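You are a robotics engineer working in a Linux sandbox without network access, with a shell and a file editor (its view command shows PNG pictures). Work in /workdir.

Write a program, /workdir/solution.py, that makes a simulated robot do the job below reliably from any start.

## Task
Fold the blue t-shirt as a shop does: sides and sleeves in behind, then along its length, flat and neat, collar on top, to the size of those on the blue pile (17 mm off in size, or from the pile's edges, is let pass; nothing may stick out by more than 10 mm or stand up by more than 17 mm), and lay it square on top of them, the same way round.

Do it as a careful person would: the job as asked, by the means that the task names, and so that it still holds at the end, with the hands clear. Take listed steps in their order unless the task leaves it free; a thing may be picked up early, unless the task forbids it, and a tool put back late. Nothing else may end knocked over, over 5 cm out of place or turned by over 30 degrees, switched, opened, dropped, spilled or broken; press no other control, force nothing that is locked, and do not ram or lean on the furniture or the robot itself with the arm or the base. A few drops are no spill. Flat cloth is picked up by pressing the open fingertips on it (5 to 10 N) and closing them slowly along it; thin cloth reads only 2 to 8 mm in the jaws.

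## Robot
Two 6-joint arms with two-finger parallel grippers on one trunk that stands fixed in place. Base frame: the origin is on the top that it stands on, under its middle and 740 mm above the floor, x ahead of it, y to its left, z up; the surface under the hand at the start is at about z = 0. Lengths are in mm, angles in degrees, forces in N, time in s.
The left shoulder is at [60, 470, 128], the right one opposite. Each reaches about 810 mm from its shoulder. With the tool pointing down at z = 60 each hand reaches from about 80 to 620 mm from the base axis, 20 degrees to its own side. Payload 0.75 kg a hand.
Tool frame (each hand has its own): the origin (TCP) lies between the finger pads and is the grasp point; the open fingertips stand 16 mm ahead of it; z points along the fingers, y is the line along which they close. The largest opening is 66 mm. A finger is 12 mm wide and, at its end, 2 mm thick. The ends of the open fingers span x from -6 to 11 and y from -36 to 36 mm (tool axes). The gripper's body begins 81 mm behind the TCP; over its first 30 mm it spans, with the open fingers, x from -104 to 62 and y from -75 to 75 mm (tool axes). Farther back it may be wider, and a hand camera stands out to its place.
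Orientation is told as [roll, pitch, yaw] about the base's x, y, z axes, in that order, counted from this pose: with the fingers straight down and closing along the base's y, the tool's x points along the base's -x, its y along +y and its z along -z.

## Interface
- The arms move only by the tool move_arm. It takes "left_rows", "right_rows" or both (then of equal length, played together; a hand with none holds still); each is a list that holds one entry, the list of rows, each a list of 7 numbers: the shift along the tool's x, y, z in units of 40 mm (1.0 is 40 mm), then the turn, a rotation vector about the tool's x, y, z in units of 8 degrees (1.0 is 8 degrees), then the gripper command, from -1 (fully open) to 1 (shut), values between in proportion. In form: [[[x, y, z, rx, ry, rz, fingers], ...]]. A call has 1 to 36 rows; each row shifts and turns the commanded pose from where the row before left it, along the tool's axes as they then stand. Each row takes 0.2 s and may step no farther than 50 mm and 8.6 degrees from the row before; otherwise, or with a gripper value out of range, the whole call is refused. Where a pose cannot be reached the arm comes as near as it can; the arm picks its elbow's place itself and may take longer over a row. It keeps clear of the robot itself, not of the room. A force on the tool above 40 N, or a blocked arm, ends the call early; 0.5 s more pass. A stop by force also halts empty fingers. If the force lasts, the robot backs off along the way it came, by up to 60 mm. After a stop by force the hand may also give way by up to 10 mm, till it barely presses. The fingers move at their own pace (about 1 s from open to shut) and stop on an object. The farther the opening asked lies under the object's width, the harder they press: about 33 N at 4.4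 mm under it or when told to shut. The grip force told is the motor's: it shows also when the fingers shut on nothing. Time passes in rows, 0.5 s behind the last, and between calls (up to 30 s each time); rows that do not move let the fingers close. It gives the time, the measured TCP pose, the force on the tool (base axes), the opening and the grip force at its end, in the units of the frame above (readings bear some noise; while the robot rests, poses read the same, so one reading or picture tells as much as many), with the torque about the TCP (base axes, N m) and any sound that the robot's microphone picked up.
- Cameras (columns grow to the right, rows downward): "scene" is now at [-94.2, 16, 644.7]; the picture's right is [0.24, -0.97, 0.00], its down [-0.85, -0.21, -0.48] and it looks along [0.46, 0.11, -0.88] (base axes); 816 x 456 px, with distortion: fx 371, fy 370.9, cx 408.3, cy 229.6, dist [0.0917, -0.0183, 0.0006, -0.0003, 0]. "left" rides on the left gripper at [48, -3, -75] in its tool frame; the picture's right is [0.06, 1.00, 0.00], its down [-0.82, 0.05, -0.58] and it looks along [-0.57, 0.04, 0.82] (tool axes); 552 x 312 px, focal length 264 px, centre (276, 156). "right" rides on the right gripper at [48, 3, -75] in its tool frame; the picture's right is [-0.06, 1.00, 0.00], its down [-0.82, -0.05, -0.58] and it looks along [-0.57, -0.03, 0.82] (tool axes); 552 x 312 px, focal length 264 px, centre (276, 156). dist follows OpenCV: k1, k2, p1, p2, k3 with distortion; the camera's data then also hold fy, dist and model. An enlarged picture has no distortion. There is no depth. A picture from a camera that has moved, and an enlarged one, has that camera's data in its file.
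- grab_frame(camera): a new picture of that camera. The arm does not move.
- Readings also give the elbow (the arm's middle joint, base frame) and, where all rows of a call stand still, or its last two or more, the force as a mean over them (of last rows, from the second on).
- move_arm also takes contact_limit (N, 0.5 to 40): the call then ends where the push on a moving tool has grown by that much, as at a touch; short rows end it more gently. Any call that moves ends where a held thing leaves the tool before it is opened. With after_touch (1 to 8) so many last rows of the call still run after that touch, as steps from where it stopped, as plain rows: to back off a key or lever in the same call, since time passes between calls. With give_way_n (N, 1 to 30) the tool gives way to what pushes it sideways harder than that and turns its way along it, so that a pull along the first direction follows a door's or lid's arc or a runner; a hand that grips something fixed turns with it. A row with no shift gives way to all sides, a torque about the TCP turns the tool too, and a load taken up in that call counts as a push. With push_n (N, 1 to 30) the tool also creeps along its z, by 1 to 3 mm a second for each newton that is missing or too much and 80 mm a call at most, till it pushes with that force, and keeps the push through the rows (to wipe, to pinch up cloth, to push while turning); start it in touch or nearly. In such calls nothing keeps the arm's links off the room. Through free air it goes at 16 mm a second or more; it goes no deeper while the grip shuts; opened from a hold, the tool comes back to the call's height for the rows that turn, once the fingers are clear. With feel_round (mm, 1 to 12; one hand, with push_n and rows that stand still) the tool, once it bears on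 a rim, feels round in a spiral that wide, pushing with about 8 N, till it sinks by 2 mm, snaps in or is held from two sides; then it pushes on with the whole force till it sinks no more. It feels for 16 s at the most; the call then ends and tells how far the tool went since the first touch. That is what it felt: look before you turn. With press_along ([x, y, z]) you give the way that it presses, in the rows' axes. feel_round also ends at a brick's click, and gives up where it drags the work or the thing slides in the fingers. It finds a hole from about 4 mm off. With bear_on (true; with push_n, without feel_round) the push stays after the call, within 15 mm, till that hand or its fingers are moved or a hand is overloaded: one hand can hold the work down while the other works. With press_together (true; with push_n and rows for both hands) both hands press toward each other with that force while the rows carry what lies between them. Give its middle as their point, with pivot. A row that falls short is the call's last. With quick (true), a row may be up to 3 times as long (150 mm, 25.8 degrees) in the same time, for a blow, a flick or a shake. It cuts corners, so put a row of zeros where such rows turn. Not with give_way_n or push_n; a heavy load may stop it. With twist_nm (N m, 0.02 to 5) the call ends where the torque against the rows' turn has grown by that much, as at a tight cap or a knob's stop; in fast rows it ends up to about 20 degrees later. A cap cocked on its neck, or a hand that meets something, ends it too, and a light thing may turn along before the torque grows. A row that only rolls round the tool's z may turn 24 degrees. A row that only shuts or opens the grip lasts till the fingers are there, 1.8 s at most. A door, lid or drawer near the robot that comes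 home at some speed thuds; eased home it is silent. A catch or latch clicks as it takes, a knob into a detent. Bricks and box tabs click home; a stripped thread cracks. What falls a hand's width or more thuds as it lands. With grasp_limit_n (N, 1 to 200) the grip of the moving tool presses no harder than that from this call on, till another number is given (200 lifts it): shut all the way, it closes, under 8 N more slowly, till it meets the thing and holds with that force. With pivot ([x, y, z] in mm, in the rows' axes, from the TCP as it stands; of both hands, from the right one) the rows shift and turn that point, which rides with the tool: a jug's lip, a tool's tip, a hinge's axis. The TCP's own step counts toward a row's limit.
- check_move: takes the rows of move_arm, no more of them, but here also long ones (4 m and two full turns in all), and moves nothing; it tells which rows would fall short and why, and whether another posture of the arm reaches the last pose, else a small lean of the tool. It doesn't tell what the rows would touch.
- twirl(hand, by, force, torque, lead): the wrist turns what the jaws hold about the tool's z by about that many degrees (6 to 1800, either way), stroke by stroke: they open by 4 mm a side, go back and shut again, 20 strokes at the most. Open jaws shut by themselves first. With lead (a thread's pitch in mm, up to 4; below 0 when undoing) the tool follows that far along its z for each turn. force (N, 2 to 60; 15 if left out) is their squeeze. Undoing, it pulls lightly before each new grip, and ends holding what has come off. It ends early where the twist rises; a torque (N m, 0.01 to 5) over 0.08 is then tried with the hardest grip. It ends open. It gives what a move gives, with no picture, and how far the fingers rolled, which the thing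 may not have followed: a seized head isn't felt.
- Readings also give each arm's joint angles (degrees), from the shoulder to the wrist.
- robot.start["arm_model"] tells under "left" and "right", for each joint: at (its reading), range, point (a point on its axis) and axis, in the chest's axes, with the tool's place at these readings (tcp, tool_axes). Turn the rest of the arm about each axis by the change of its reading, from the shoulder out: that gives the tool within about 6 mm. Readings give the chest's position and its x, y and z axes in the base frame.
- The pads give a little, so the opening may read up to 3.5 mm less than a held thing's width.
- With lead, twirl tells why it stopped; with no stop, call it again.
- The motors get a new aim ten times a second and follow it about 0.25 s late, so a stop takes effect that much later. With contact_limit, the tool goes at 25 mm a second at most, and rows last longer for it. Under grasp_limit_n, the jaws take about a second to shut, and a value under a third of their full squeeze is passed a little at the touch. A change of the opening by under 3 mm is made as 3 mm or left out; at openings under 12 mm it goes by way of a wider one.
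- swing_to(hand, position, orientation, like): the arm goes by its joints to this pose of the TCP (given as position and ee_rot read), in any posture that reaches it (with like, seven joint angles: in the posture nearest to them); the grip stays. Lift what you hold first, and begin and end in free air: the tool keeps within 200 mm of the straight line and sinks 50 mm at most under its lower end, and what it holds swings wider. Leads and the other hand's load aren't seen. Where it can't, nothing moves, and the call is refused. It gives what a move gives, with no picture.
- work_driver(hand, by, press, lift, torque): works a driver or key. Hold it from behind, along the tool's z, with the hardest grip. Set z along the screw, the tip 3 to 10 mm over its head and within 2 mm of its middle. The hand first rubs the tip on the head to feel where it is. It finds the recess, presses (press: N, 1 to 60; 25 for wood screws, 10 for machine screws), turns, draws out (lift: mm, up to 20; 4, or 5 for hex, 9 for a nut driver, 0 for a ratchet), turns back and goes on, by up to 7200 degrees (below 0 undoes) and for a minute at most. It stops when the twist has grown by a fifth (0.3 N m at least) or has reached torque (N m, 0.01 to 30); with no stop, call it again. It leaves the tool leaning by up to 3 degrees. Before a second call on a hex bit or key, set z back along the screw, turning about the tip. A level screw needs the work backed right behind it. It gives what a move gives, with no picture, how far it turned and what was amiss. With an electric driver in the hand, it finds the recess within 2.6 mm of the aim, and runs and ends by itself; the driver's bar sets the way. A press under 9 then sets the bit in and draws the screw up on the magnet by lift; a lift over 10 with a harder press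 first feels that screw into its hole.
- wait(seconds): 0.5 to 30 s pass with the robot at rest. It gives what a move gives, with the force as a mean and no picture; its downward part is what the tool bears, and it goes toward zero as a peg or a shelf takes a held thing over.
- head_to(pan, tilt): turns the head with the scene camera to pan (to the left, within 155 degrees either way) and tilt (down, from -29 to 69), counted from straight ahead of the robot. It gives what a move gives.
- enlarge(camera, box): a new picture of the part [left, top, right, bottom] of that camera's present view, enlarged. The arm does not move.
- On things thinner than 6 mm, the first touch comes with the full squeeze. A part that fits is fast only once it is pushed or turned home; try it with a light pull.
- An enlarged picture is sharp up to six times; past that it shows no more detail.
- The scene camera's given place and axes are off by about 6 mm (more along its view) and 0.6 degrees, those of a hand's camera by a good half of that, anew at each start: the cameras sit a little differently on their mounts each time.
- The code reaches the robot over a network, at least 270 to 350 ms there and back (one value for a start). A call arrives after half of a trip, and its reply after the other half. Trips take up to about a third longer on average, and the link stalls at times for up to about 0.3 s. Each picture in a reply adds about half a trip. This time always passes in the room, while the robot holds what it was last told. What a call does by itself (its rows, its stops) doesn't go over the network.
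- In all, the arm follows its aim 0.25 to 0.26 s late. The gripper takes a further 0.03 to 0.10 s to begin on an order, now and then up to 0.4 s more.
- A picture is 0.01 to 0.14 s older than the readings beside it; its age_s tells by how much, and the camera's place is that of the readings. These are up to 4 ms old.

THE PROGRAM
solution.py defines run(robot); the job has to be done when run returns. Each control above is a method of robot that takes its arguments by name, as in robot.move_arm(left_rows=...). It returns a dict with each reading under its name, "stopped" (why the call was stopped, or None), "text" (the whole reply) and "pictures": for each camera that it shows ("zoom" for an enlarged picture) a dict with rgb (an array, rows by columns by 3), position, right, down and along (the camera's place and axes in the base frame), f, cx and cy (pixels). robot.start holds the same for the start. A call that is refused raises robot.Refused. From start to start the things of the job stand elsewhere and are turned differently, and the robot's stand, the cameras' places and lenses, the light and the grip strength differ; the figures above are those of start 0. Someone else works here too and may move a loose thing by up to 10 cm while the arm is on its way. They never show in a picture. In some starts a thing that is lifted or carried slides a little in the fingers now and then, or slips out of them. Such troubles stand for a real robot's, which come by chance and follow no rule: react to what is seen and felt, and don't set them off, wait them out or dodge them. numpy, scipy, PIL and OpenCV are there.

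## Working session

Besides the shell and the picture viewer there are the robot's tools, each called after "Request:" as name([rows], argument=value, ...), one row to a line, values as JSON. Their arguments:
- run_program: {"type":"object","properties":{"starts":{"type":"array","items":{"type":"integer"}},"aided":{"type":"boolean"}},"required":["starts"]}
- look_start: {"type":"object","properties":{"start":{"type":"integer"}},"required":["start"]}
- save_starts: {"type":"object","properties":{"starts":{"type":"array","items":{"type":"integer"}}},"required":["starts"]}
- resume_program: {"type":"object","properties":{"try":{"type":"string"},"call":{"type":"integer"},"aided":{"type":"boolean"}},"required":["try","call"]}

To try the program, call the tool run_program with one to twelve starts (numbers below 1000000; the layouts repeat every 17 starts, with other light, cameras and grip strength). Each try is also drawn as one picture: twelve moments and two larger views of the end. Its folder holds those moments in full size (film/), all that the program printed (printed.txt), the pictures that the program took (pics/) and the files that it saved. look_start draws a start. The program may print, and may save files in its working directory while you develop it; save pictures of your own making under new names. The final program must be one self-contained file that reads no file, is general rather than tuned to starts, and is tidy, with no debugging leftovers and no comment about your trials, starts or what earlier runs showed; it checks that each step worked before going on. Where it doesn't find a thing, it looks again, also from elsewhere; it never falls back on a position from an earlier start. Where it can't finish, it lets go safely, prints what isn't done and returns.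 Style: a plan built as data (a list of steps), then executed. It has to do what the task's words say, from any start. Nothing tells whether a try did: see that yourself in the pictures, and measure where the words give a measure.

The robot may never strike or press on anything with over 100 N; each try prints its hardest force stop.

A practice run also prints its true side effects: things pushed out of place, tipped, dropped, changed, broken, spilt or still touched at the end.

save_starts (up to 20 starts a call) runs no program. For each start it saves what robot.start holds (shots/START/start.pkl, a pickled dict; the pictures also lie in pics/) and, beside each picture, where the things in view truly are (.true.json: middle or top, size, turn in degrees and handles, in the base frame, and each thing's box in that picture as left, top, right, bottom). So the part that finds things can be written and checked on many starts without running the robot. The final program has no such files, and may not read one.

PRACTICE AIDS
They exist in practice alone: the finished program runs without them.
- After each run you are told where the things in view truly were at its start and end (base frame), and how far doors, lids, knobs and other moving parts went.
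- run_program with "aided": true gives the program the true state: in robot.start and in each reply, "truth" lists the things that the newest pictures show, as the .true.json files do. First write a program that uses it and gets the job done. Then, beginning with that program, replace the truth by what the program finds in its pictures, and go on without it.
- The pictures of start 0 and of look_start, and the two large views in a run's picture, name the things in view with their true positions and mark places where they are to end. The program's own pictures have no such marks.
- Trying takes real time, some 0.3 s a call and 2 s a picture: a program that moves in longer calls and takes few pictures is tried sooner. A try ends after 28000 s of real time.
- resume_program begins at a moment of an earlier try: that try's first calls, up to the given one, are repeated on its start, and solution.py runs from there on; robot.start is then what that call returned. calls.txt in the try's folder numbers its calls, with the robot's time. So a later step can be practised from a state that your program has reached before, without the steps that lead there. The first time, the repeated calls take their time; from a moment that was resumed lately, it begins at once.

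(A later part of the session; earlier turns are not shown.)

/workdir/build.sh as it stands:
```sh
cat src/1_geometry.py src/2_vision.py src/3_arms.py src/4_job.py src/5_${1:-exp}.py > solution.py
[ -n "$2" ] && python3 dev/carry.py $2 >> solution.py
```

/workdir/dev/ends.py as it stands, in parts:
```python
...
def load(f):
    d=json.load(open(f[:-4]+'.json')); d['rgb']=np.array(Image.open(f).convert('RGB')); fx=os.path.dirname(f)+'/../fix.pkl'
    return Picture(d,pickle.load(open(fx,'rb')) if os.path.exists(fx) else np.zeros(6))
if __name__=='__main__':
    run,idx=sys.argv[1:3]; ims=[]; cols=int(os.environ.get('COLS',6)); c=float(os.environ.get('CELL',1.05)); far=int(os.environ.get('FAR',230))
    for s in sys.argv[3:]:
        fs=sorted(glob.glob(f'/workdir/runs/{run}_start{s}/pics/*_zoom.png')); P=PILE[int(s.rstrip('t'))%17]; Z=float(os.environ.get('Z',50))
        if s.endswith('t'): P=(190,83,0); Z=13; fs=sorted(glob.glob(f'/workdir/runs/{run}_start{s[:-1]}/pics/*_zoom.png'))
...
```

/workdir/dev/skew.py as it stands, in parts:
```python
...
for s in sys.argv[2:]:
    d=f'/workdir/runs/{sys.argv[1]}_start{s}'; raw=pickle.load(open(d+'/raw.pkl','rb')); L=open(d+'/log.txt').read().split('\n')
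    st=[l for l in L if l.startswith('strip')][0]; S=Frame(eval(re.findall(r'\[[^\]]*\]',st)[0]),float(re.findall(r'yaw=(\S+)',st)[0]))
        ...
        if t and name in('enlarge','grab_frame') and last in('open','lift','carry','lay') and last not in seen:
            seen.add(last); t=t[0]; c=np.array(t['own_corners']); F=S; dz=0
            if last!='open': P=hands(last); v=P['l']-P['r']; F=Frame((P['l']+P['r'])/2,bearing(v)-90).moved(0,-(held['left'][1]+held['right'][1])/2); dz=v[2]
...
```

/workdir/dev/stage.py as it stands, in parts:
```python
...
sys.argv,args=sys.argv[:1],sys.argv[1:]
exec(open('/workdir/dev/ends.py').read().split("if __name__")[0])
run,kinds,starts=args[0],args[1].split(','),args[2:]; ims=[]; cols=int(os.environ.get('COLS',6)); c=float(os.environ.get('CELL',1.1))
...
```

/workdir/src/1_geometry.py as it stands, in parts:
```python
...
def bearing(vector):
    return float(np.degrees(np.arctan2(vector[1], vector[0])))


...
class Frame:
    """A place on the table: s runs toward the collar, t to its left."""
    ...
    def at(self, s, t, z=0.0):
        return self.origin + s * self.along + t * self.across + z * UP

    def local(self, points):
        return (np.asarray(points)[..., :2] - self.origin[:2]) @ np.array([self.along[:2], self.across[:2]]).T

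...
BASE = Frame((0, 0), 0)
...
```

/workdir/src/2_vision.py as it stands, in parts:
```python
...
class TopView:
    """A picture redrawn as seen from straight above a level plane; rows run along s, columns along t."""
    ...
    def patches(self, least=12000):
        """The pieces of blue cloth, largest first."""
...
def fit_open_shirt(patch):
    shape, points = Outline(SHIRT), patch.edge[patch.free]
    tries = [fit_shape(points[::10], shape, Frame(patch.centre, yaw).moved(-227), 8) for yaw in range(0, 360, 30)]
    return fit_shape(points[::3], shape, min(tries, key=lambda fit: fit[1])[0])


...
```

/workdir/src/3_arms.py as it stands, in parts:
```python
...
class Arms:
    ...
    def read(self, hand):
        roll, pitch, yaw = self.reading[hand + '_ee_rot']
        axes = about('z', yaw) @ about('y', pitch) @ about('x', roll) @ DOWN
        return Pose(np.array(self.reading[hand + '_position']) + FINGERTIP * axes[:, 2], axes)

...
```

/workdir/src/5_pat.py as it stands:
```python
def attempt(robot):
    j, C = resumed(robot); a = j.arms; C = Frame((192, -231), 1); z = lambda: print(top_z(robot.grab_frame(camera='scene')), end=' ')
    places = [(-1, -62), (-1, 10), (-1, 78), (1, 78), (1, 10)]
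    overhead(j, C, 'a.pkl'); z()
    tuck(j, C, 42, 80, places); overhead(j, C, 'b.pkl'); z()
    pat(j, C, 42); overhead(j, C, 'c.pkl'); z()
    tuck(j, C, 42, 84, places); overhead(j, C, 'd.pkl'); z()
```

View /tmp/t.png

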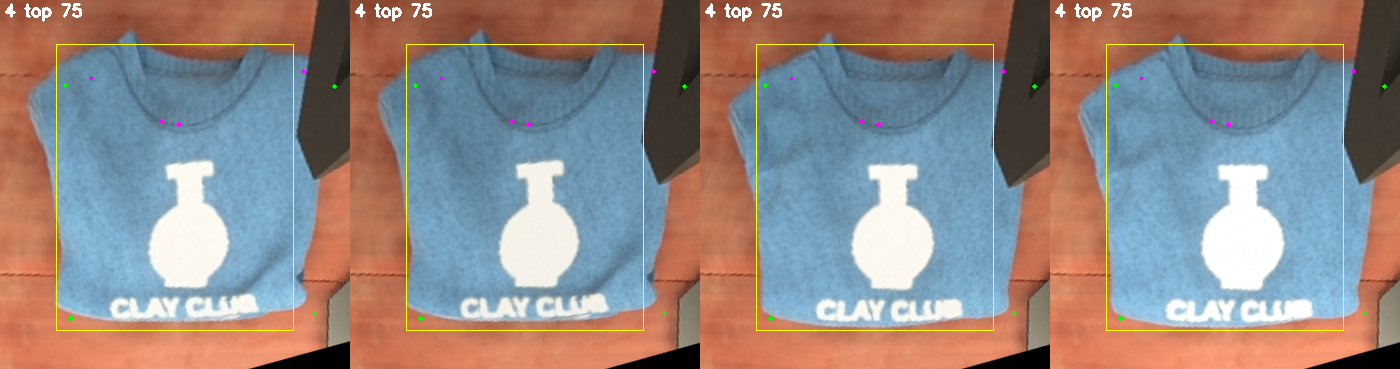

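```bash
cd /workdir && grep -A2 "^tuck" runs/015_start4/log.txt | cut -c1-230 | head -12
```

```text
tuck n=10 t=151.0 real=491
   r aim=[132.6, -378.1, 162.0] lag=[0.7, -0.3, 2.9] F=[1.7, 2.7, 2.9] w=35.8 gf=0.0 r=[-1.4, 6.7, 91.9] q=[56, -46, 0, 136, -5, 94, -36]
tuck n=104 t=152.9 real=493
   r aim=[203.5, -318.8, 47.0] lag=[-66.7, -59.9, 40.8] F=[-1.3, -0.9, 4.2] w=35.8 gf=0.2 r=[-1.4, 6.4, 93.0] q=[54, -43, 0, 150, -5, 77, -38]
   !! right hand out of reach, approached as far as the arm can: row 5 (row 5: the arm would meet the robot's body; short by 24.0 mm and 0.0 degrees)
--
tuck n=10 t=186.8 real=616
   r aim=[132.6, -378.1, 162.0] lag=[-2.9, 0.4, -1.0] F=[0.9, 2.6, 3.7] w=35.8 gf=0.1 r=[-1.0, 6.2, 92.0] q=[56, -46, 0, 137, -4, 94, -36]
tuck n=104 t=188.7 real=618
   r aim=[203.6, -322.8, 47.0] lag=[-72.2, -55.1, 41.2] F=[-1.0, -1.2, 4.4] w=35.8 gf=0.1 r=[-1.2, 6.0, 93.0] q=[56, -44, 0, 150, -5, 78, -36]
   !! right hand out of reach, approached as far as the arm can: row 5 (row 5: the arm would meet the robot's body; short by 26.0 mm and 0.0 degrees)
```

```bash
cd /workdir && sed -i 's/places = \[(-1, -62), (-1, 10)/places = [(-1, 10)/' src/5_pat.py && sh build.sh pat 014_start4
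```

```text
(no output)
```

Request:
resume_program(try="014_start4", call=85, aided=true)

```text
start 4: the program ran to its end; ended at 228 s after 25 calls; force stops 0; side effects: none; picture: runs/016_start4/film.png
truly, at the start (base frame, mm): blue t-shirt middle [276.0, 220.0, 2.0], its own corners (two of the hem, then the upper outer ends) [[2.0, 301.0, 2.0], [112.0, -14.0, 2.0], [467.0, 20.0, 3.0], [301.0, 496.0, 3.0]], the middle of its top edge [467.0, 287.0, 2.0], 100% lying open; folded blue t-shirt middle [192.0, -231.0, 31.0], turned -89.0 degrees; folded blue t-shirt middle [203.0, -239.0, 10.0], turned -92.0 degrees
truly, at the end (base frame, mm): blue t-shirt middle [181.0, -249.0, 53.0], its own corners (two of the hem, then the upper outer ends) [[282.0, -184.0, 52.0], [275.0, -310.0, 53.0], [240.0, -247.0, 51.0], [243.0, -236.0, 47.0]], the middle of its top edge [288.0, -267.0, 43.0], 29% lying open; folded blue t-shirt middle [190.0, -243.0, 31.0], turned -96.0 degrees; folded blue t-shirt middle [202.0, -245.0, 10.0], turned -93.0 degrees
87.0 90.0 73.0 84.0
```

```bash
cd /workdir && PICS=a,b,c,d COLS=4 CELL=0.8 python3 dev/over.py 016 4; grep '!!' runs/016_start4/log.txt
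```

```text
(no output)
```

View /tmp/t.png

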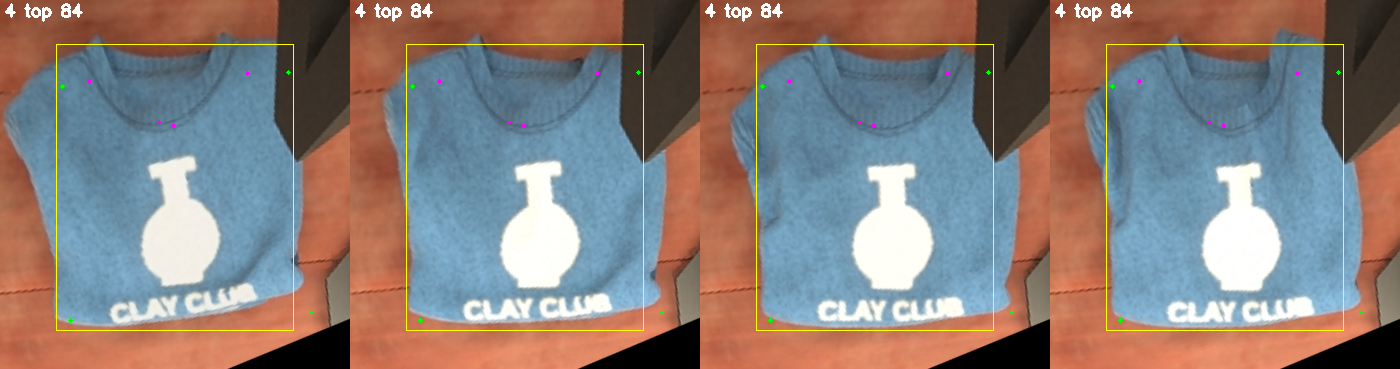

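```bash
cd /workdir && sed -n '120,160p' dev/exp5.py | cut -c1-220; ls runs | sed 's/_start.*//' | sort | uniq -c | tr '\n' ' '; for r in 001 002 003 004 005 006 007 008; do f=$(ls -d runs/${r}_* | head -1); echo "$r: $(grep -o "tag('[a-z0-9]*')" $f/solution.py | sed "s/tag('//;s/')//" | awk '!s[$0]++' | tr '\n' ' ')"; done
```

```text
    # length
    def corners(panel, back, inset, z):
        return {h: pinch_pose(h, panel.frame.at(*panel.corner(SIDE[h], back, inset), z), panel.frame.yaw - 90 * SIDE[h], 33) for h in HANDS}
    inset, back, gap = V['grip']
    grips = corners(strip, back, inset, 8); j.pinch(grips, gap, strip.patch, 8, V['f'])
    at = {h: strip.frame.local(j.held[h]) for h in HANDS}; log('held', {h: r1(at[h]) for h in HANDS})
    if min(a.opening(h) for h in HANDS) < .8: return
    mid = np.mean([at[h] for h in HANDS], axis=0); free = mid[0] - gap / 2 + 5
    F = Frame((0, 85), 0)
    def line(F, keys, step=30): return a.travel({h: [Pose(F.at(s + at[h][0] - mid[0], at[h][1], z), pointing(F.yaw - 90 * SIDE[h], 33, SIDE[h] * sw)) for s, z, sw in keys] for h in HANDS}, step)
    z1 = free - 105
    tag('lift'); line(F, [(585, z1 + 35, 0)]); j.snap()
    view = j.look(F, (200, 620), (-150, 150), 3, 1.0)
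    edge = F.local(max(view.patches(3000), key=lambda q: q.area).edge); hem = max(340, np.median(np.sort(edge[abs(edge[:, 1]) < 60, 0])[:100])); print('hem', round(hem)); log('hem', hem)
    x2 = hem - np.sqrt(free ** 2 - z1 ** 2) + V['x2']
    fold = hem - 208
    tag('peel'); line(F, [(hem - 100, z1, 0), (max(x2, 130), z1, 0)]); j.snap()
    tag('down'); line(F, [(max(fold + 5, 130), free - 212 + 8, 0)]); j.snap()
    top = free - 222
    tag('over'); line(F, [(fold + top * .65, top * .55, V['sway']), (fold + top + 8, 38, V['sway'])], 25)
    j.look(F, (fold - 60, fold + 300), (-190, 190), 10, 1.0)
    tag('set'); line(F, [(fold + top + 12, 16, V['sway'])], 15)
    j.release(gap * .7); j.park()
    packet = j.panel(F, (fold - 80, fold + 320), 10, 'packet')
    if packet.sticks_out > 20 or abs(packet.width - 186) > 25: return
    # transfer
    grips = corners(packet, back + 10, inset, 16); j.pinch(grips, gap + 6, packet.patch, 16, V['f'])
    at = {h: packet.frame.local(j.held[h]) for h in HANDS}; log('held', {h: r1(at[h]) for h in HANDS})
    if min(a.opening(h) for h in HANDS) < .8: return
    mid = np.mean([at[h] for h in HANDS], axis=0); free = mid[0] - gap / 2
    P = pile.frame.moved((pile.length - packet.length) / 2)
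    P = P.moved(max(0, 90 - P.at(0, 60)[0]))
    tag('lift'); line(packet.frame, [(mid[0] - 90, free + 85, 0)]); j.snap()
    tag('carry'); line(P, [(0, free + 70, 0)]); j.snap()
    tag('lay'); line(P, [(free - 50, 110, V['sway']), (free, 72, V['sway'])], 25)
    j.look(P, (-60, 300), (-170, 170), 55, 1.0)
    tag('set'); line(P, [(free + 2, 56, V['sway'])], 15)
    j.release(gap * .8); j.park()
    j.look(P, (-60, 300), (-170, 170), 55, 1.0)
    print('time', a.reading['time_s'], 'real', round(time.time() - T0[0]))

      1 002       3 003       1 004       6 005       8 006       8 007      12 008      12 009       6 010      12 011      12 012       1 013      12 014       1 015       1 016 001: 
002: 
003: 
004: 
005: 
006: 
007: park over hover press close open up turn raise hang lay1 lay2 lift peel down set carry lay 
008: park over hover near press close raise settle open up turn hang lay1 lay2 lift peel down set carry lay ls: cannot access 'runs/001_*': No such file or directory
grep: /solution.py: No such file or directory
```

```bash
cd /workdir && ls -d runs/008_* | tr '\n' ' '; ls runs/008_start0 runs/008_start0/pics | grep -v json | tr '\n' ' '; for d in runs/008_*; do echo "$d: $(cat $d/printed.txt | tr '\n' ' ' | cut -c1-330)"; done
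```

```text
runs/008_start1 runs/008_start10 runs/008_start11 runs/008_start12 runs/008_start15 runs/008_start2 runs/008_start4 runs/008_start5 runs/008_start6 runs/008_start7 runs/008_start8 runs/008_start9 runs/008_start1: variant 1 {'grip': (22, 30, 38), 'f': 6, 'sway': 25, 'dl': 12, 'x2': 0} w [2.9, 5.0] strip: o=[121.7, 92.3] yaw=-1.2 L=442 w0=189 w1=185 out=2 skew=-13 print=[280.2, -4.7] w [3.6, 2.9] hem 433 packet: o=[195.9, 106.3] yaw=-7.2 L=254 w0=294 w1=237 out=18 skew=-0 print=[109.9, -19.5] 
runs/008_start10: variant 10 {'grip': (24, 18, 54), 'f': 6, 'sway': 0, 'dl': 12, 'x2': 0} w [3.9, 3.4] strip: o=[118.9, 94.8] yaw=-1.5 L=443 w0=193 w1=192 out=5 skew=-14 print=[279.1, -3.8] w [3.9, 2.0] hem 440 packet: o=[207.8, 66.0] yaw=4.3 L=246 w0=237 w1=171 out=7 skew=-15 print=[115.2, 3.5] w [5.0, 4.2] time 143.8 real 1002 
runs/008_start11: variant 11 {'grip': (22, 30, 38), 'f': 10, 'sway': 0, 'dl': 24, 'x2': 0} w [3.3, 3.0] strip: o=[114.5, 78.1] yaw=1.1 L=450 w0=192 w1=188 out=2 skew=13 print=[279.8, -4.9] w [0.0, 3.0] 
runs/008_start12: variant 12 {'grip': (32, 45, 46), 'f': 10, 'sway': 0, 'dl': 12, 'x2': 0} w [2.9, 4.4] strip: o=[121.2, 83.1] yaw=0.9 L=447 w0=186 w1=206 out=4 skew=-3 print=[277.4, -7.5] w [4.6, 5.1] hem 445 packet: o=[187.8, 68.5] yaw=3.1 L=266 w0=218 w1=201 out=3 skew=-24 print=[122.1, -7.7] w [4.2, 4.9] time 144.0 real 1008 
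runs/008_start15: variant 15 {'grip': (24, 18, 54), 'f': 10, 'sway': 0, 'dl': 24, 'x2': 0} w [3.2, 2.9] strip: o=[122.6, 94.7] yaw=-1.0 L=443 w0=185 w1=210 out=6 skew=-9 print=[279.8, -8.2] w [0.0, 3.6] 
runs/008_start2: variant 2 {'grip': (32, 45, 46), 'f': 6, 'sway': 25, 'dl': 24, 'x2': 0} w [3.3, 3.0] strip: o=[121.7, 87.4] yaw=-1.1 L=443 w0=193 w1=176 out=4 skew=-13 print=[281.2, 3.5] w [5.3, 0.0] 
runs/008_start4: variant 4 {'grip': (24, 18, 54), 'f': 6, 'sway': 25, 'dl': 12, 'x2': 0} w [3.2, 2.9] strip: o=[119.9, 96.3] yaw=-2.1 L=446 w0=205 w1=197 out=7 skew=-18 print=[279.4, -0.8] w [0.0, 3.8] 
runs/008_start5: variant 5 {'grip': (22, 30, 38), 'f': 10, 'sway': 25, 'dl': 24, 'x2': 0} w [3.5, 5.3] strip: o=[121.8, 88.9] yaw=1.1 L=442 w0=191 w1=188 out=3 skew=-5 print=[277.9, -8.9] w [3.2, 2.1] hem 416 packet: o=[181.6, 63.3] yaw=9.0 L=241 w0=267 w1=197 out=25 skew=27 print=[97.2, 4.3] 
runs/008_start6: variant 6 {'grip': (32, 45, 46), 'f': 10, 'sway': 25, 'dl': 12, 'x2': 0} w [3.5, 3.0] strip: o=[122.9, 98.2] yaw=-2.1 L=442 w0=185 w1=202 out=4 skew=-13 print=[279.1, -5.8] w [5.7, 4.3] hem 425 packet: o=[180.9, 79.5] yaw=-1.6 L=256 w0=193 w1=219 out=7 skew=-17 print=[114.7, -8.9] w [6.2, 6.5] time 138.6 real 1029 
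runs/008_start7: variant 7 {'grip': (24, 18, 54), 'f': 10, 'sway': 25, 'dl': 24, 'x2': 0} w [4.5, 4.8] strip: o=[117.9, 75.6] yaw=0.8 L=441 w0=189 w1=204 out=3 skew=-6 print=[278.5, 3.1] w [3.8, 4.5] hem 422 packet: o=[175.3, 109.3] yaw=-11.9 L=264 w0=223 w1=251 out=24 skew=-8 print=[95.9, 9.9] 
runs/008_start8: variant 8 {'grip': (22, 30, 38), 'f': 6, 'sway': 0, 'dl': 12, 'x2': 0} w [0.0, 3.5] 
runs/008_start9: variant 9 {'grip': (32, 45, 46), 'f': 6, 'sway': 0, 'dl': 24, 'x2': 0} w [4.5, 4.2] strip: o=[125.4, 84.6] yaw=-1.3 L=446 w0=188 w1=182 out=5 skew=-6 print=[281.1, 1.3] w [3.0, 0.0] ls: cannot access 'runs/008_start0': No such file or directory
ls: cannot access 'runs/008_start0/pics': No such file or directory
```

```bash
cd /workdir && cat > /tmp/vase.py <<'E'
import sys,glob,pickle,os,numpy as np,cv2
args=sys.argv[1:]; sys.argv=sys.argv[:1]
exec(open('/workdir/dev/ends.py').read().split("if __name__")[0])
for s in args[1:]:
    d=f'/workdir/runs/{args[0]}_start{s}'; raw=pickle.load(open(d+'/raw.pkl','rb')); zs=sorted(glob.glob(d+'/pics/*_zoom.png'))
    T=[r[3]['truth'] for r in raw if len(r[3].get('truth',[]))>2][0]; P=max([t for t in T if t['name'].startswith('folded')],key=lambda t:t['centre'][2]); F=Frame(P['centre'],P['yaw']+90)
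    v=TopView(load(zs[2]),F,(-170,170),(-150,150),40,1.0); p=min(v.patches(),key=lambda q:np.linalg.norm(q.centre-F.origin[:2]))
    m=np.zeros(v.print.shape,np.uint8); q=np.round(F.local(p.print)+(170,150)).astype(int); m[q[:,0],q[:,1]]=1
    m=cv2.morphologyEx(m,cv2.MORPH_OPEN,np.ones((9,9))); n,lab,st,cen=cv2.connectedComponentsWithStats(m); k=1+np.argmax(st[1:,4]); e=F.local(p.edge)
    S=[t for t in T if t['name']=='blue t-shirt'][0]; sh,_=fit_open_shirt(TopView(load(zs[1]),BASE,(-40,620),(-250,560),2,1.5).patches()[0]); oc=np.array(S['own_corners']); tr=Frame(oc[:2].mean(0),bearing(np.array(S['neck'])-oc[:2].mean(0)))
    print(s,'vase %.0f,%.0f area %d'%(cen[k][1]-170,cen[k][0]-150,st[k,4]),'box s %.0f..%.0f t %.0f..%.0f'%(e[:,0].min(),e[:,0].max(),e[:,1].min(),e[:,1].max()),'| shirt err',tr.local(sh.at(230,0)).round(1)-(230,0),round(sh.yaw-tr.yaw,2))
E
python3 /tmp/vase.py 014 0 6 9 2 4 5 15 7 1 3 10 11
```

```text
0 vase -51,6 area 4553 box s -120..99 t -86..96 | shirt err [-6.   1.1] -0.09
6 vase -51,1 area 4573 box s -125..97 t -91..89 | shirt err [ 0.9 -0.1] -0.97
9 vase -44,4 area 4540 box s -118..104 t -87..94 | shirt err [1.5 0.6] 0.17
2 vase -33,4 area 4621 box s -103..117 t -88..94 | shirt err [6.  3.3] 0.89
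4 vase -34,7 area 4552 box s -105..114 t -84..96 | shirt err [7.  3.1] 0.75
5 vase -40,0 area 4735 box s -114..107 t -91..89 | shirt err [ 1.8 -2.7] 0.04
15 vase -36,-1 area 4435 box s -105..115 t -94..92 | shirt err [ 9.4 -1.3] 0.19
7 vase -46,1 area 4604 box s -118..102 t -91..89 | shirt err [-0.7 -2.4] -0.01
1 vase -41,2 area 4620 box s -116..106 t -89..92 | shirt err [ 3.6 -0.7] 0.08
3 vase -50,1 area 4623 box s -120..100 t -91..88 | shirt err [-1.2 -4.2] -0.53
10 vase -40,3 area 4499 box s -111..109 t -89..91 | shirt err [ 5.5 -1.9] -0.07
11 vase -57,-2 area 4565 box s -127..92 t -93..86 | shirt err [-11.1  -1.5] -0.39
```

```bash
cd /workdir && ls && cat build.sh && wc -l src/*.py && cat src/1_geometry.py
```

```text
build.sh
dev
pics
runs
shots
solution.py
src
start0
cat src/1_geometry.py src/2_vision.py src/3_arms.py src/4_job.py src/5_${1:-exp}.py > solution.py
[ -n "$2" ] && python3 dev/carry.py $2 >> solution.py
   92 src/1_geometry.py
  199 src/2_vision.py
  219 src/3_arms.py
  168 src/4_job.py
   94 src/5_exp.py
    7 src/5_pat.py
  779 total
from collections import namedtuple

import cv2
import numpy as np
from scipy.spatial import cKDTree

UP = np.array([0.0, 0.0, 1.0])
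LEVEL = np.array([1.0, 1.0, 0.0])


# ---------------------------------------------------------------- geometry

def rotation(degrees):
    return cv2.Rodrigues(np.radians(np.asarray(degrees, float)))[0]


def about(axis, degrees):
    return rotation(np.eye(3)['xyz'.index(axis)] * degrees)


def turn_between(a, b):
    """The rotation vector, in a's own axes, that takes axes a to axes b."""
    return np.degrees(cv2.Rodrigues(a.T @ b)[0].ravel())


def heading(angle):
    return np.array([np.cos(np.radians(angle)), np.sin(np.radians(angle)), 0.0])


def bearing(vector):
    return float(np.degrees(np.arctan2(vector[1], vector[0])))


def wrap(angle):
    return (angle + 180) % 360 - 180


class Frame:
    """A place on the table: s runs toward the collar, t to its left."""

    def __init__(self, origin, yaw):
        self.origin = np.array([origin[0], origin[1], 0.0])
        self.yaw = float(wrap(yaw))
        self.along, self.across = heading(yaw), heading(yaw + 90)

    def at(self, s, t, z=0.0):
        return self.origin + s * self.along + t * self.across + z * UP

    def local(self, points):
        return (np.asarray(points)[..., :2] - self.origin[:2]) @ np.array([self.along[:2], self.across[:2]]).T

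    def moved(self, s=0.0, t=0.0, turn=0.0):
        return Frame(self.at(s, t), self.yaw + turn)


BASE = Frame((0, 0), 0)


class Outline:
    """A closed polygon that tells how far points lie off it."""

    def __init__(self, corners):
        points, normals = [], []
        for a, b in zip(corners, np.roll(corners, -1, axis=0)):
            length = max(np.linalg.norm(b - a), 1e-6)
            count = int(length / 2) + 1
            points.append(a + (np.arange(count)[:, None] + 0.5) / count * (b - a))
            normals.append(np.tile([a[1] - b[1], b[0] - a[0]], (count, 1)) / length)
        self.points, self.normals = np.vstack(points), np.vstack(normals)
        self.tree = cKDTree(self.points)

    def distance(self, points):
        return self.tree.query(points)[0]

    def fit(self, place, spread, noise=1.0, rounds=12, worth=40):
        """The numbers x, each about spread in size, for which the points place(x) lie on the outline.

        All the points together count as much as worth independent ones."""
        spread = np.asarray(spread, float)
        x = np.zeros(len(spread))
        for tolerance in np.geomspace(20, 2, rounds):
            points = place(x * spread)
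            distance, nearest = self.tree.query(points)
            normal = self.normals[nearest]
            weight = 1 / noise / np.hypot(1, distance / noise / tolerance) ** 2
            miss = ((points - self.points[nearest]) * normal).sum(1) * weight
            slope = np.array([((place((x + 0.01 * e) * spread) - points) * normal).sum(1) * weight / 0.01
                              for e in np.eye(len(x))])
            share = min(1.0, worth / len(points))
            x -= np.linalg.solve(share * slope @ slope.T + np.eye(len(x)), share * slope @ miss + x)
        return x * spread
```

```bash
cd /workdir && cat src/2_vision.py
```

```text
# ---------------------------------------------------------------- vision

HALF_SHIRT = [(0, 167), (262, 167), (248, 204), (338, 258), (397, 165), (417, 120), (436, 68), (450, 54), (438, 30)]
SHIRT = np.array(HALF_SHIRT + [(434, 0)] + [(s, -t) for s, t in HALF_SHIRT[::-1]], float)


class Picture:
    """A picture with its camera; fix shifts and turns the camera, in its own axes."""

    def __init__(self, data, fix=np.zeros(6)):
        self.data, self.rgb = data, np.ascontiguousarray(data['rgb'])
        axes = np.array([data['right'], data['down'], data['along']], float).T
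        self.position = np.asarray(data['position'], float) + axes @ fix[:3]
        self.axes = axes @ rotation(fix[3:])
        self.focal = np.array([data['f'], data.get('fy') or data['f']], float)
        self.centre = np.array([data['cx'], data['cy']], float)

    def project(self, points):
        ray = (points - self.position) @ self.axes
        flat = ray[..., :2] / np.maximum(ray[..., 2:], 1e-3)
        if self.data.get('dist') is not None:
            k1, k2 = self.data['dist'][:2]
            r2 = np.minimum((flat ** 2).sum(-1, keepdims=True), 4.0)
            flat = flat * (1 + r2 * (k1 + r2 * k2))
        return self.centre + self.focal * flat

    def rays(self, pixels):
        """For a picture without distortion."""
        return np.c_[(pixels - self.centre) / self.focal, np.ones(len(pixels))] @ self.axes.T


def meet_plane(position, rays, z):
    return position[:2] + rays[:, :2] * (z - position[2]) / np.minimum(rays[:, 2:], -1e-3)


def grown(mask, pixels):
    size = 2 * max(1, int(round(pixels))) + 1
    return cv2.dilate(mask.astype(np.uint8), np.ones((size, size), np.uint8)) > 0


def smooth(rgb, blur):
    return cv2.GaussianBlur(rgb.astype(np.float32), (0, 0), blur)


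def blueness(rgb):
    return (rgb[..., 2] - rgb[..., 0]) / (rgb[..., 2] + rgb[..., 0] + 20)


def colours(rgb, blur=0.8):
    """Masks of blue cloth, of the cream print on it and of the wooden top."""
    rgb = smooth(rgb, blur)
    red, green, tint = rgb[..., 0], rgb[..., 1], blueness(rgb)
    deep = ~grown(tint < 0.1, 1)
    cloth = (tint > -0.08) & grown(deep, 3)
    wood = (tint < -0.2) & (green < 0.75 * red)
    level = np.median(green[deep]) if deep.any() else 255
    return cloth, (red > 1.25 * level) & (green > 0.85 * red), wood


class TopView:
    """A picture redrawn as seen from straight above a level plane; rows run along s, columns along t."""

    def __init__(self, picture, frame, span_s, span_t, z, cell):
        self.frame, self.cell = frame, cell
        self.s, self.t = np.arange(*span_s, cell), np.arange(*span_t, cell)
        pixels = picture.project(frame.at(self.s[:, None, None], self.t[None, :, None], z))
        self.rgb = cv2.remap(picture.rgb, pixels.astype(np.float32), None, cv2.INTER_LINEAR)
        self.cloth, self.print, self.wood = colours(self.rgb)

    def points(self, rows, cols):
        return self.frame.at(self.s[0] + self.cell * rows[:, None], self.t[0] + self.cell * cols[:, None])[:, :2]

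    def patches(self, least=12000):
        """The pieces of blue cloth, largest first."""
        mask = self.cloth | (self.print & grown(self.cloth, 12 / self.cell))
        mask = ~grown(~grown(mask, 1), 1)
        contours = cv2.findContours(mask.astype(np.uint8), cv2.RETR_EXTERNAL, cv2.CHAIN_APPROX_NONE)[0]
        found = [Patch(self, c) for c in contours if cv2.contourArea(c) * self.cell ** 2 > least]
        return sorted(found, key=lambda patch: -patch.area)


class Patch:
    """A piece of blue cloth: its points, those of its print, and its edge (free where wood lies beside it)."""

    def __init__(self, view, contour):
        mask = cv2.drawContours(np.zeros(view.cloth.shape, np.uint8), [contour], -1, 1, -1) > 0
        cols, rows = contour[:, 0].T
        self.area = mask.sum() * view.cell ** 2
        self.body = view.points(*np.nonzero(mask))
        self.print = view.points(*np.nonzero(mask & view.print))
        self.centre = self.body.mean(0)
        self.edge = view.points(rows, cols)
        self.free = grown(view.wood, 6 / view.cell)[rows, cols]
        cols, rows = cv2.approxPolyDP(contour, 1.0, True)[:, 0].T
        self.corners = view.points(rows, cols)


def fit_shape(points, shape, frame, rounds=12):
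    """Moves frame till the points lie on shape; gives it and the mean miss."""
    middle = shape.points.mean(0)

    def moved(x):
        return frame.moved(*(middle + x[:2]), x[2]).moved(*-middle)

    found = moved(shape.fit(lambda x: moved(x).local(points), (60, 60, 20), rounds=rounds))
    return found, float(np.minimum(shape.distance(found.local(points)), 30).mean())


def fit_open_shirt(patch):
    shape, points = Outline(SHIRT), patch.edge[patch.free]
    tries = [fit_shape(points[::10], shape, Frame(patch.centre, yaw).moved(-227), 8) for yaw in range(0, 360, 30)]
    return fit_shape(points[::3], shape, min(tries, key=lambda fit: fit[1])[0])


def scene_fix(picture, patch, frame, z):
    """The shift and turn of the scene camera that give the open shirt its true shape."""
    edge = patch.edge[patch.free][::3]
    rays = (np.c_[edge, np.full(len(edge), z)] - picture.position) @ picture.axes

    def place(fix):
        fixed = Picture(picture.data, fix)
        return frame.local(meet_plane(fixed.position, rays @ fixed.axes.T, z))

    return Outline(SHIRT).fit(place, (5, 5, 9, 0.6, 0.6, 0.6), noise=0.7)


def cloth_edge(rgb):
    """The places in a picture, finer than a pixel, where blue cloth meets the wooden top."""
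    cloth, _, wood = colours(rgb, 1.0)
    level, near = blueness(smooth(rgb, 1.0)) + 0.03, (grown(wood, 3) & grown(cloth, 2))[:-1, :-1]
    found = []
    for step, beside in (((0, 1), level[1:, :-1]), ((1, 0), level[:-1, 1:])):
        rows, cols = np.nonzero(near & (level[:-1, :-1] * beside < 0))
        share = level[rows, cols] / (level[rows, cols] - beside[rows, cols])
        found.append(np.c_[cols, rows] + np.outer(share, step))
    return np.vstack(found)


class Panel:
    """A shirt with its sides folded in. Its frame lies at the middle of the end without the collar."""

    def __init__(self, patch, yaw):
        self.patch = patch
        frame = Frame(patch.centre, yaw)
        for _ in range(3):
            s, left, right = self.sides(frame)
            slope, offset = line_through(s, (left + right) / 2)
            frame = frame.moved(0, offset, np.degrees(np.arctan(slope)))
        edge = frame.local(patch.edge)
        near = edge[(edge[:, 0] < 0) & (abs(edge[:, 1]) < 0.35 * np.median(left - right))]
        self.skew, start = line_through(near[:, 1], near[:, 0])
        self.frame = frame.moved(start)
        self.edge = self.frame.local(patch.edge)
        self.length = self.edge[:, 0].max()
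        s, left, right = self.sides(self.frame)
        self.taper, self.base_width = line_through(s, left - right)
        self.width = self.width_at(self.length / 2)
        self.sticks_out = float((abs(self.edge[:, 1]) - self.width_at(self.edge[:, 0]) / 2).max())

    def sides(self, frame):
        edge = frame.local(self.patch.edge)
        stations = np.arange(edge[:, 0].min() + 25, edge[:, 0].max() - 40, 6.0)
        cuts = [edge[abs(edge[:, 0] - s) < 3, 1] for s in stations]
        return stations, np.array([cut.max() for cut in cuts]), np.array([cut.min() for cut in cuts])

    def width_at(self, s):
        return self.base_width + self.taper * s

    def corner(self, side, back, inset):
        """The point that lies inset from a side (+1 is left) and back from the collar end."""
        beside = self.edge[abs(self.edge[:, 0] - (self.length - 25 - back)) < 20, 1]
        t = side * (np.median(side * beside[side * beside > 30]) - inset)
        return self.edge[abs(self.edge[:, 1] - t) < 2, 0].max() - back, t


def line_through(x, y):
    """Slope and offset of a line that ignores stray points."""
    weight = np.ones(len(x))
    for _ in range(6):
        slope, offset = np.polyfit(x, y, 1, w=weight)
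        weight = 1 / np.hypot(1, (y - slope * x - offset) / 2)
    return float(slope), float(offset)


def collar_bearing(patch):
    """The way from the lettering to the top of the picture printed on a shirt."""
    spread = patch.print - patch.print.mean(0)
    yaws = np.arange(0, 180, 2)
    cells = set(map(tuple, np.round(spread / 4).astype(int)))
    mirrored = []
    for yaw in yaws:
        across = heading(yaw + 90)[:2]
        image = spread[::7] - 2 * np.outer(spread[::7] @ across, across)
        mirrored.append(sum(cell in cells for cell in map(tuple, np.round(image / 4).astype(int))))
    yaw = yaws[np.argmax(mirrored)]
    s, t = Frame((0, 0), yaw).local(spread).T
    return float(yaw if s[abs(t) > 0.65 * abs(t).max()].mean() < 0 else yaw - 180)
```

```bash
cd /workdir && cat src/3_arms.py
```

```text
# ---------------------------------------------------------------- arms

HANDS = ('left', 'right')
SIDE = {'left': 1, 'right': -1}
DOWN = np.diag([-1.0, 1.0, -1.0])
FINGERTIP, WRIST_TO_TIP, UPPER_ARM, FOREARM = 16.0, 215.7, 305.9, 300.0
SHOULDER = {hand: np.array([60.0, 470.0 * SIDE[hand], 128.0]) for hand in HANDS}

Pose = namedtuple('Pose', 'tip axes')


def pointing(yaw, lean=0.0, sway=0.0):
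    """Tool axes: fingers down, closing across yaw, leant to point along yaw, swayed to point to its left."""
    return about('z', yaw) @ about('x', sway) @ about('y', -lean) @ DOWN


def between(a, b, share):
    return Pose(a.tip + share * (b.tip - a.tip), a.axes @ rotation(share * turn_between(a.axes, b.axes)))


def raised(pose, height):
    return Pose(pose.tip + height * UP, pose.axes)


def tool_directions():
    a, b = (grid.ravel() for grid in np.meshgrid(*[np.arange(-100, 100.1, 2.5)] * 2))
    tilt = np.hypot(a, b)
    scale = np.sin(np.radians(tilt)) / np.maximum(tilt, 1e-9)
    return np.c_[a * scale, b * scale, -np.cos(np.radians(tilt))][tilt <= 100]


DIRECTIONS = tool_directions()


def arm_angles(wrist):
    """For wrists, counted from the shoulder: the arm's bearing, and the upper arm's and forearm's angles from upright."""
    x, y, z = wrist.T
    span = np.clip(np.linalg.norm(wrist, axis=-1), 60, 605)
    upper = np.arctan2(np.hypot(x, y), z) - np.arccos((UPPER_ARM ** 2 + span ** 2 - FOREARM ** 2) / (2 * UPPER_ARM * span))
    lower = upper + np.pi - np.arccos((UPPER_ARM ** 2 + FOREARM ** 2 - span ** 2) / (2 * UPPER_ARM * FOREARM))
    return np.arctan2(y, x), upper, lower


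class Arm:
    """The geometry of one arm; offsets tells how far its joints truly stand off their readings."""

    def __init__(self, hand, offsets=np.zeros(6)):
        self.side, self.shoulder, self.offsets = SIDE[hand], SHOULDER[hand], offsets

    def joints(self, pose):
        swing, upper, lower = np.degrees(arm_angles(pose.tip - WRIST_TO_TIP * pose.axes[:, 2] - self.shoulder))
        wrist = (about('z', swing) @ about('y', lower)).T @ pose.axes
        roll, twist = bearing(wrist[:, 2]), bearing(wrist[2] * (-1, 1, 1))
        return np.array([swing, upper, lower - upper, roll, np.degrees(np.arccos(np.clip(wrist[2, 2], -1, 1))), twist])

    def forward(self, joints):
        swing, upper, elbow, roll, bend, twist = joints
        first = about('z', swing) @ about('y', upper)
        second = first @ about('y', elbow)
        axes = second @ about('z', roll) @ about('y', bend) @ about('z', twist)
        return Pose(self.shoulder + UPPER_ARM * first[:, 2] + FOREARM * second[:, 2] + WRIST_TO_TIP * axes[:, 2], axes)

    def bent(self, pose, by):
        joints = self.joints(pose)
        before, after = self.forward(joints), self.forward(joints + by)
        return Pose(pose.tip + after.tip - before.tip, after.axes)

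    def truly(self, read):
        return self.bent(read, self.offsets)

    def as_read(self, pose):
        return self.bent(pose, -self.offsets)

    def slack(self, tip, directions):
        """Room to spare, in mm, with the tool along each direction; below 0 the arm cannot get there."""
        wrist = tip - directions * WRIST_TO_TIP - self.shoulder
        out, stretch = np.hypot(wrist[:, 0], wrist[:, 1]), np.linalg.norm(wrist, axis=1)
        swing, upper, lower = arm_angles(wrist)
        forward = np.cos(swing) * directions[:, 0] + np.sin(swing) * directions[:, 1]
        bend = np.degrees(np.arccos(np.clip(np.sin(lower) * forward + np.cos(lower) * directions[:, 2], -1, 1)))
        droop = np.degrees(np.arctan2(forward, directions[:, 2]) % (2 * np.pi) - lower)
        swing, upper = np.degrees(swing) - self.offsets[0], np.degrees(upper) - self.offsets[1]
        return np.min([595 - stretch, stretch - 170, out - 120, 3 * (120 - bend), 2 * (droop - 10), 5 * (79 - upper),
                       np.radians(74.5 + self.side * swing) * out], axis=0)

    def reaches(self, pose):
        return self.slack(pose.tip, pose.axes[None, :, 2])[0] >= 0

    def within_reach(self, pose):
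        """The pose, leant no more than the arm needs to get there."""
        if self.reaches(pose):
            return pose
        direction = pose.axes[:, 2]
        best = DIRECTIONS[np.argmax(DIRECTIONS @ direction + 0.2 * np.minimum(self.slack(pose.tip, DIRECTIONS), 0))]
        axis = np.cross(direction, best)
        sine = max(np.linalg.norm(axis), 1e-9)
        return Pose(pose.tip, rotation(axis / sine * np.degrees(np.arctan2(sine, direction @ best))) @ pose.axes)

    def pinch_pose(self, spot, yaw, lean):
        """A reachable pose near the wanted yaw and lean in which both fingertips touch down beside the spot."""
        options = [(turn, tilt) for turn in range(-45, 46, 3) for tilt in range(-36, 49, 3)]
        axes = np.array([pointing(yaw + turn, tilt) for turn, tilt in options])
        room = np.min([self.slack(spot + z * UP, axes[:, :, 2]) for z in (-12, 45)], axis=0) - 6
        cost = np.array([2 * abs(turn) + abs(tilt - lean) for turn, tilt in options]) - 20 * np.minimum(room, 0)
        best = np.argmin(cost)
        return Pose(spot - (2.5 + 5 * np.tanh(options[best][1] / 10)) * axes[best][:, 0], axes[best])


Sighting = namedtuple('Sighting', 'hand joints camera rays noise')


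def sighting(hand, read, picture, outline, z):
    """The rays from a hand's camera to the cloth's edge near the outline, in the tool's axes; None if it shows little."""
    rays = picture.rays(cloth_edge(picture.rgb))
    rays /= np.linalg.norm(rays, axis=1, keepdims=True)
    rays = rays[rays[:, 2] < -0.4]
    span = (z - picture.position[2]) / rays[:, 2]
    near = np.flatnonzero(outline.distance(meet_plane(picture.position, rays, z)) < 25 + 0.12 * span)
    if len(near) < 80:
        return None
    near = near[::len(near) // 150 + 1]
    return Sighting(hand, Arm(hand).joints(read), (picture.position - read.tip) @ read.axes, rays[near] @ read.axes,
                    0.5 + 0.003 * span[near] / -rays[near, 2])


def calibrate(sightings, outline, z):
    """Both arms with their joints' offsets, the frame in which the outline truly lies, and the share of rays that fit."""
    first = {'left': 3, 'right': 15}
    arm_spread = [1.5, 1, 1, 3, 2.5, 3] + [2.2] * 3 + [0.2] * 3

    def place(x):
        points = []
        for seen in sightings:
            offsets, mount = x[first[seen.hand]:][:12].reshape(2, 6)
            tip, axes = Arm(seen.hand).forward(seen.joints + offsets)
            points.append(meet_plane(tip + axes @ (seen.camera + mount[:3]), seen.rays @ (axes @ rotation(mount[3:])).T, z))
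        return Frame(x[:2], x[2]).local(np.vstack(points))

    noise = np.concatenate([seen.noise for seen in sightings])
    x = outline.fit(place, [8, 8, 0.6] + 2 * arm_spread, noise, rounds=24, worth=15 * len(sightings))
    arms = {hand: Arm(hand, x[first[hand]:][:6]) for hand in HANDS}
    return arms, Frame(x[:2], x[2]), float(np.mean(outline.distance(place(x)) < 2.5 * noise))


class Arms:
    """Moves the fingertips of both hands through true poses."""

    def __init__(self, robot):
        self.robot, self.reading = robot, robot.start
        self.gap = {hand: self.opening(hand) for hand in HANDS}
        self.use({hand: Arm(hand) for hand in HANDS})

    def use(self, arms):
        self.arm, self.aim = arms, {}
        self.take_stock(HANDS)

    def read(self, hand):
        roll, pitch, yaw = self.reading[hand + '_ee_rot']
        axes = about('z', yaw) @ about('y', pitch) @ about('x', roll) @ DOWN
        return Pose(np.array(self.reading[hand + '_position']) + FINGERTIP * axes[:, 2], axes)

    def pose(self, hand):
        return self.arm[hand].truly(self.read(hand))

    def opening(self, hand):
        return self.reading[hand + '_gripper_width']

    def take_stock(self, hands):
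        """Counts the next moves from where the hands have come to rest."""
        for hand in hands:
            self.aim[hand] = self.pose(hand)

    def play(self, tracks, **how):
        """Runs equally long lists of (pose, gap), a row for each."""
        count = len(next(iter(tracks.values())))
        for first in range(0, count, 36):
            rows = {hand + '_rows': [[self.row(hand, *item) for item in track[first:first + 36]]]
                    for hand, track in tracks.items()}
            self.reading = self.robot.move_arm(**rows, **how)
            log_move(self, tracks)  # DEV
            if self.reading['stopped'] or 'out of reach' in self.reading['text']:
                self.take_stock(tracks)
                return False
        return True

    def row(self, hand, pose, gap):
        last, new = self.arm[hand].as_read(self.aim[hand]), self.arm[hand].as_read(pose)
        shift = last.axes.T @ (new.tip - last.tip - FINGERTIP * (new.axes[:, 2] - last.axes[:, 2]))
        self.aim[hand], self.gap[hand] = pose, gap
        return [*map(float, shift / 40), *map(float, turn_between(last.axes, new.axes) / 8), float(np.clip(1 - gap / 33, -1, 1))]

    def travel(self, paths, step=30.0, gap=None):
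        """Takes the hands together through equally long lists of poses, leaning the tools where they must."""
        keys = {hand: [self.aim[hand]] for hand in paths}
        for hand, path in paths.items():
            for a, b in zip([self.aim[hand]] + path, path):
                keys[hand] += [self.arm[hand].within_reach(between(a, b, share)) for share in (0.25, 0.5, 0.75, 1.0)]
        effort = np.max([[max(np.linalg.norm(b.tip - a.tip) / step, np.linalg.norm(turn_between(a.axes, b.axes)) / 7.5, 1e-4)
                          for a, b in zip(path, path[1:])] for path in keys.values()], axis=0)
        clock = np.r_[0, np.cumsum(effort)]
        marks = np.interp(np.linspace(0, clock[-1], int(np.ceil(clock[-1])) + 1)[1:], clock, np.arange(len(clock)))
        starts = np.minimum(marks.astype(int), len(effort) - 1)
        return self.play({hand: [(between(path[i], path[i + 1], mark - i), self.gap[hand] if gap is None else gap)
                                 for i, mark in zip(starts, marks)] for hand, path in keys.items()})

    def arrive(self, goals, within=2.5, tries=3):
        """Makes up for what the soft joints left short of the goals."""
        for _ in range(tries):
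            self.take_stock(goals)
            off = {hand: [goal] for hand, goal in goals.items() if np.linalg.norm(goal.tip - self.aim[hand].tip) > within}
            if not off:
                return True
            self.travel(off, 15)
        self.take_stock(goals)
        return False

    def shift(self, shifts, step=30.0, gap=None):
        return self.travel({hand: [Pose(self.aim[hand].tip + by, self.aim[hand].axes)] for hand, by in shifts.items()}, step, gap)
```

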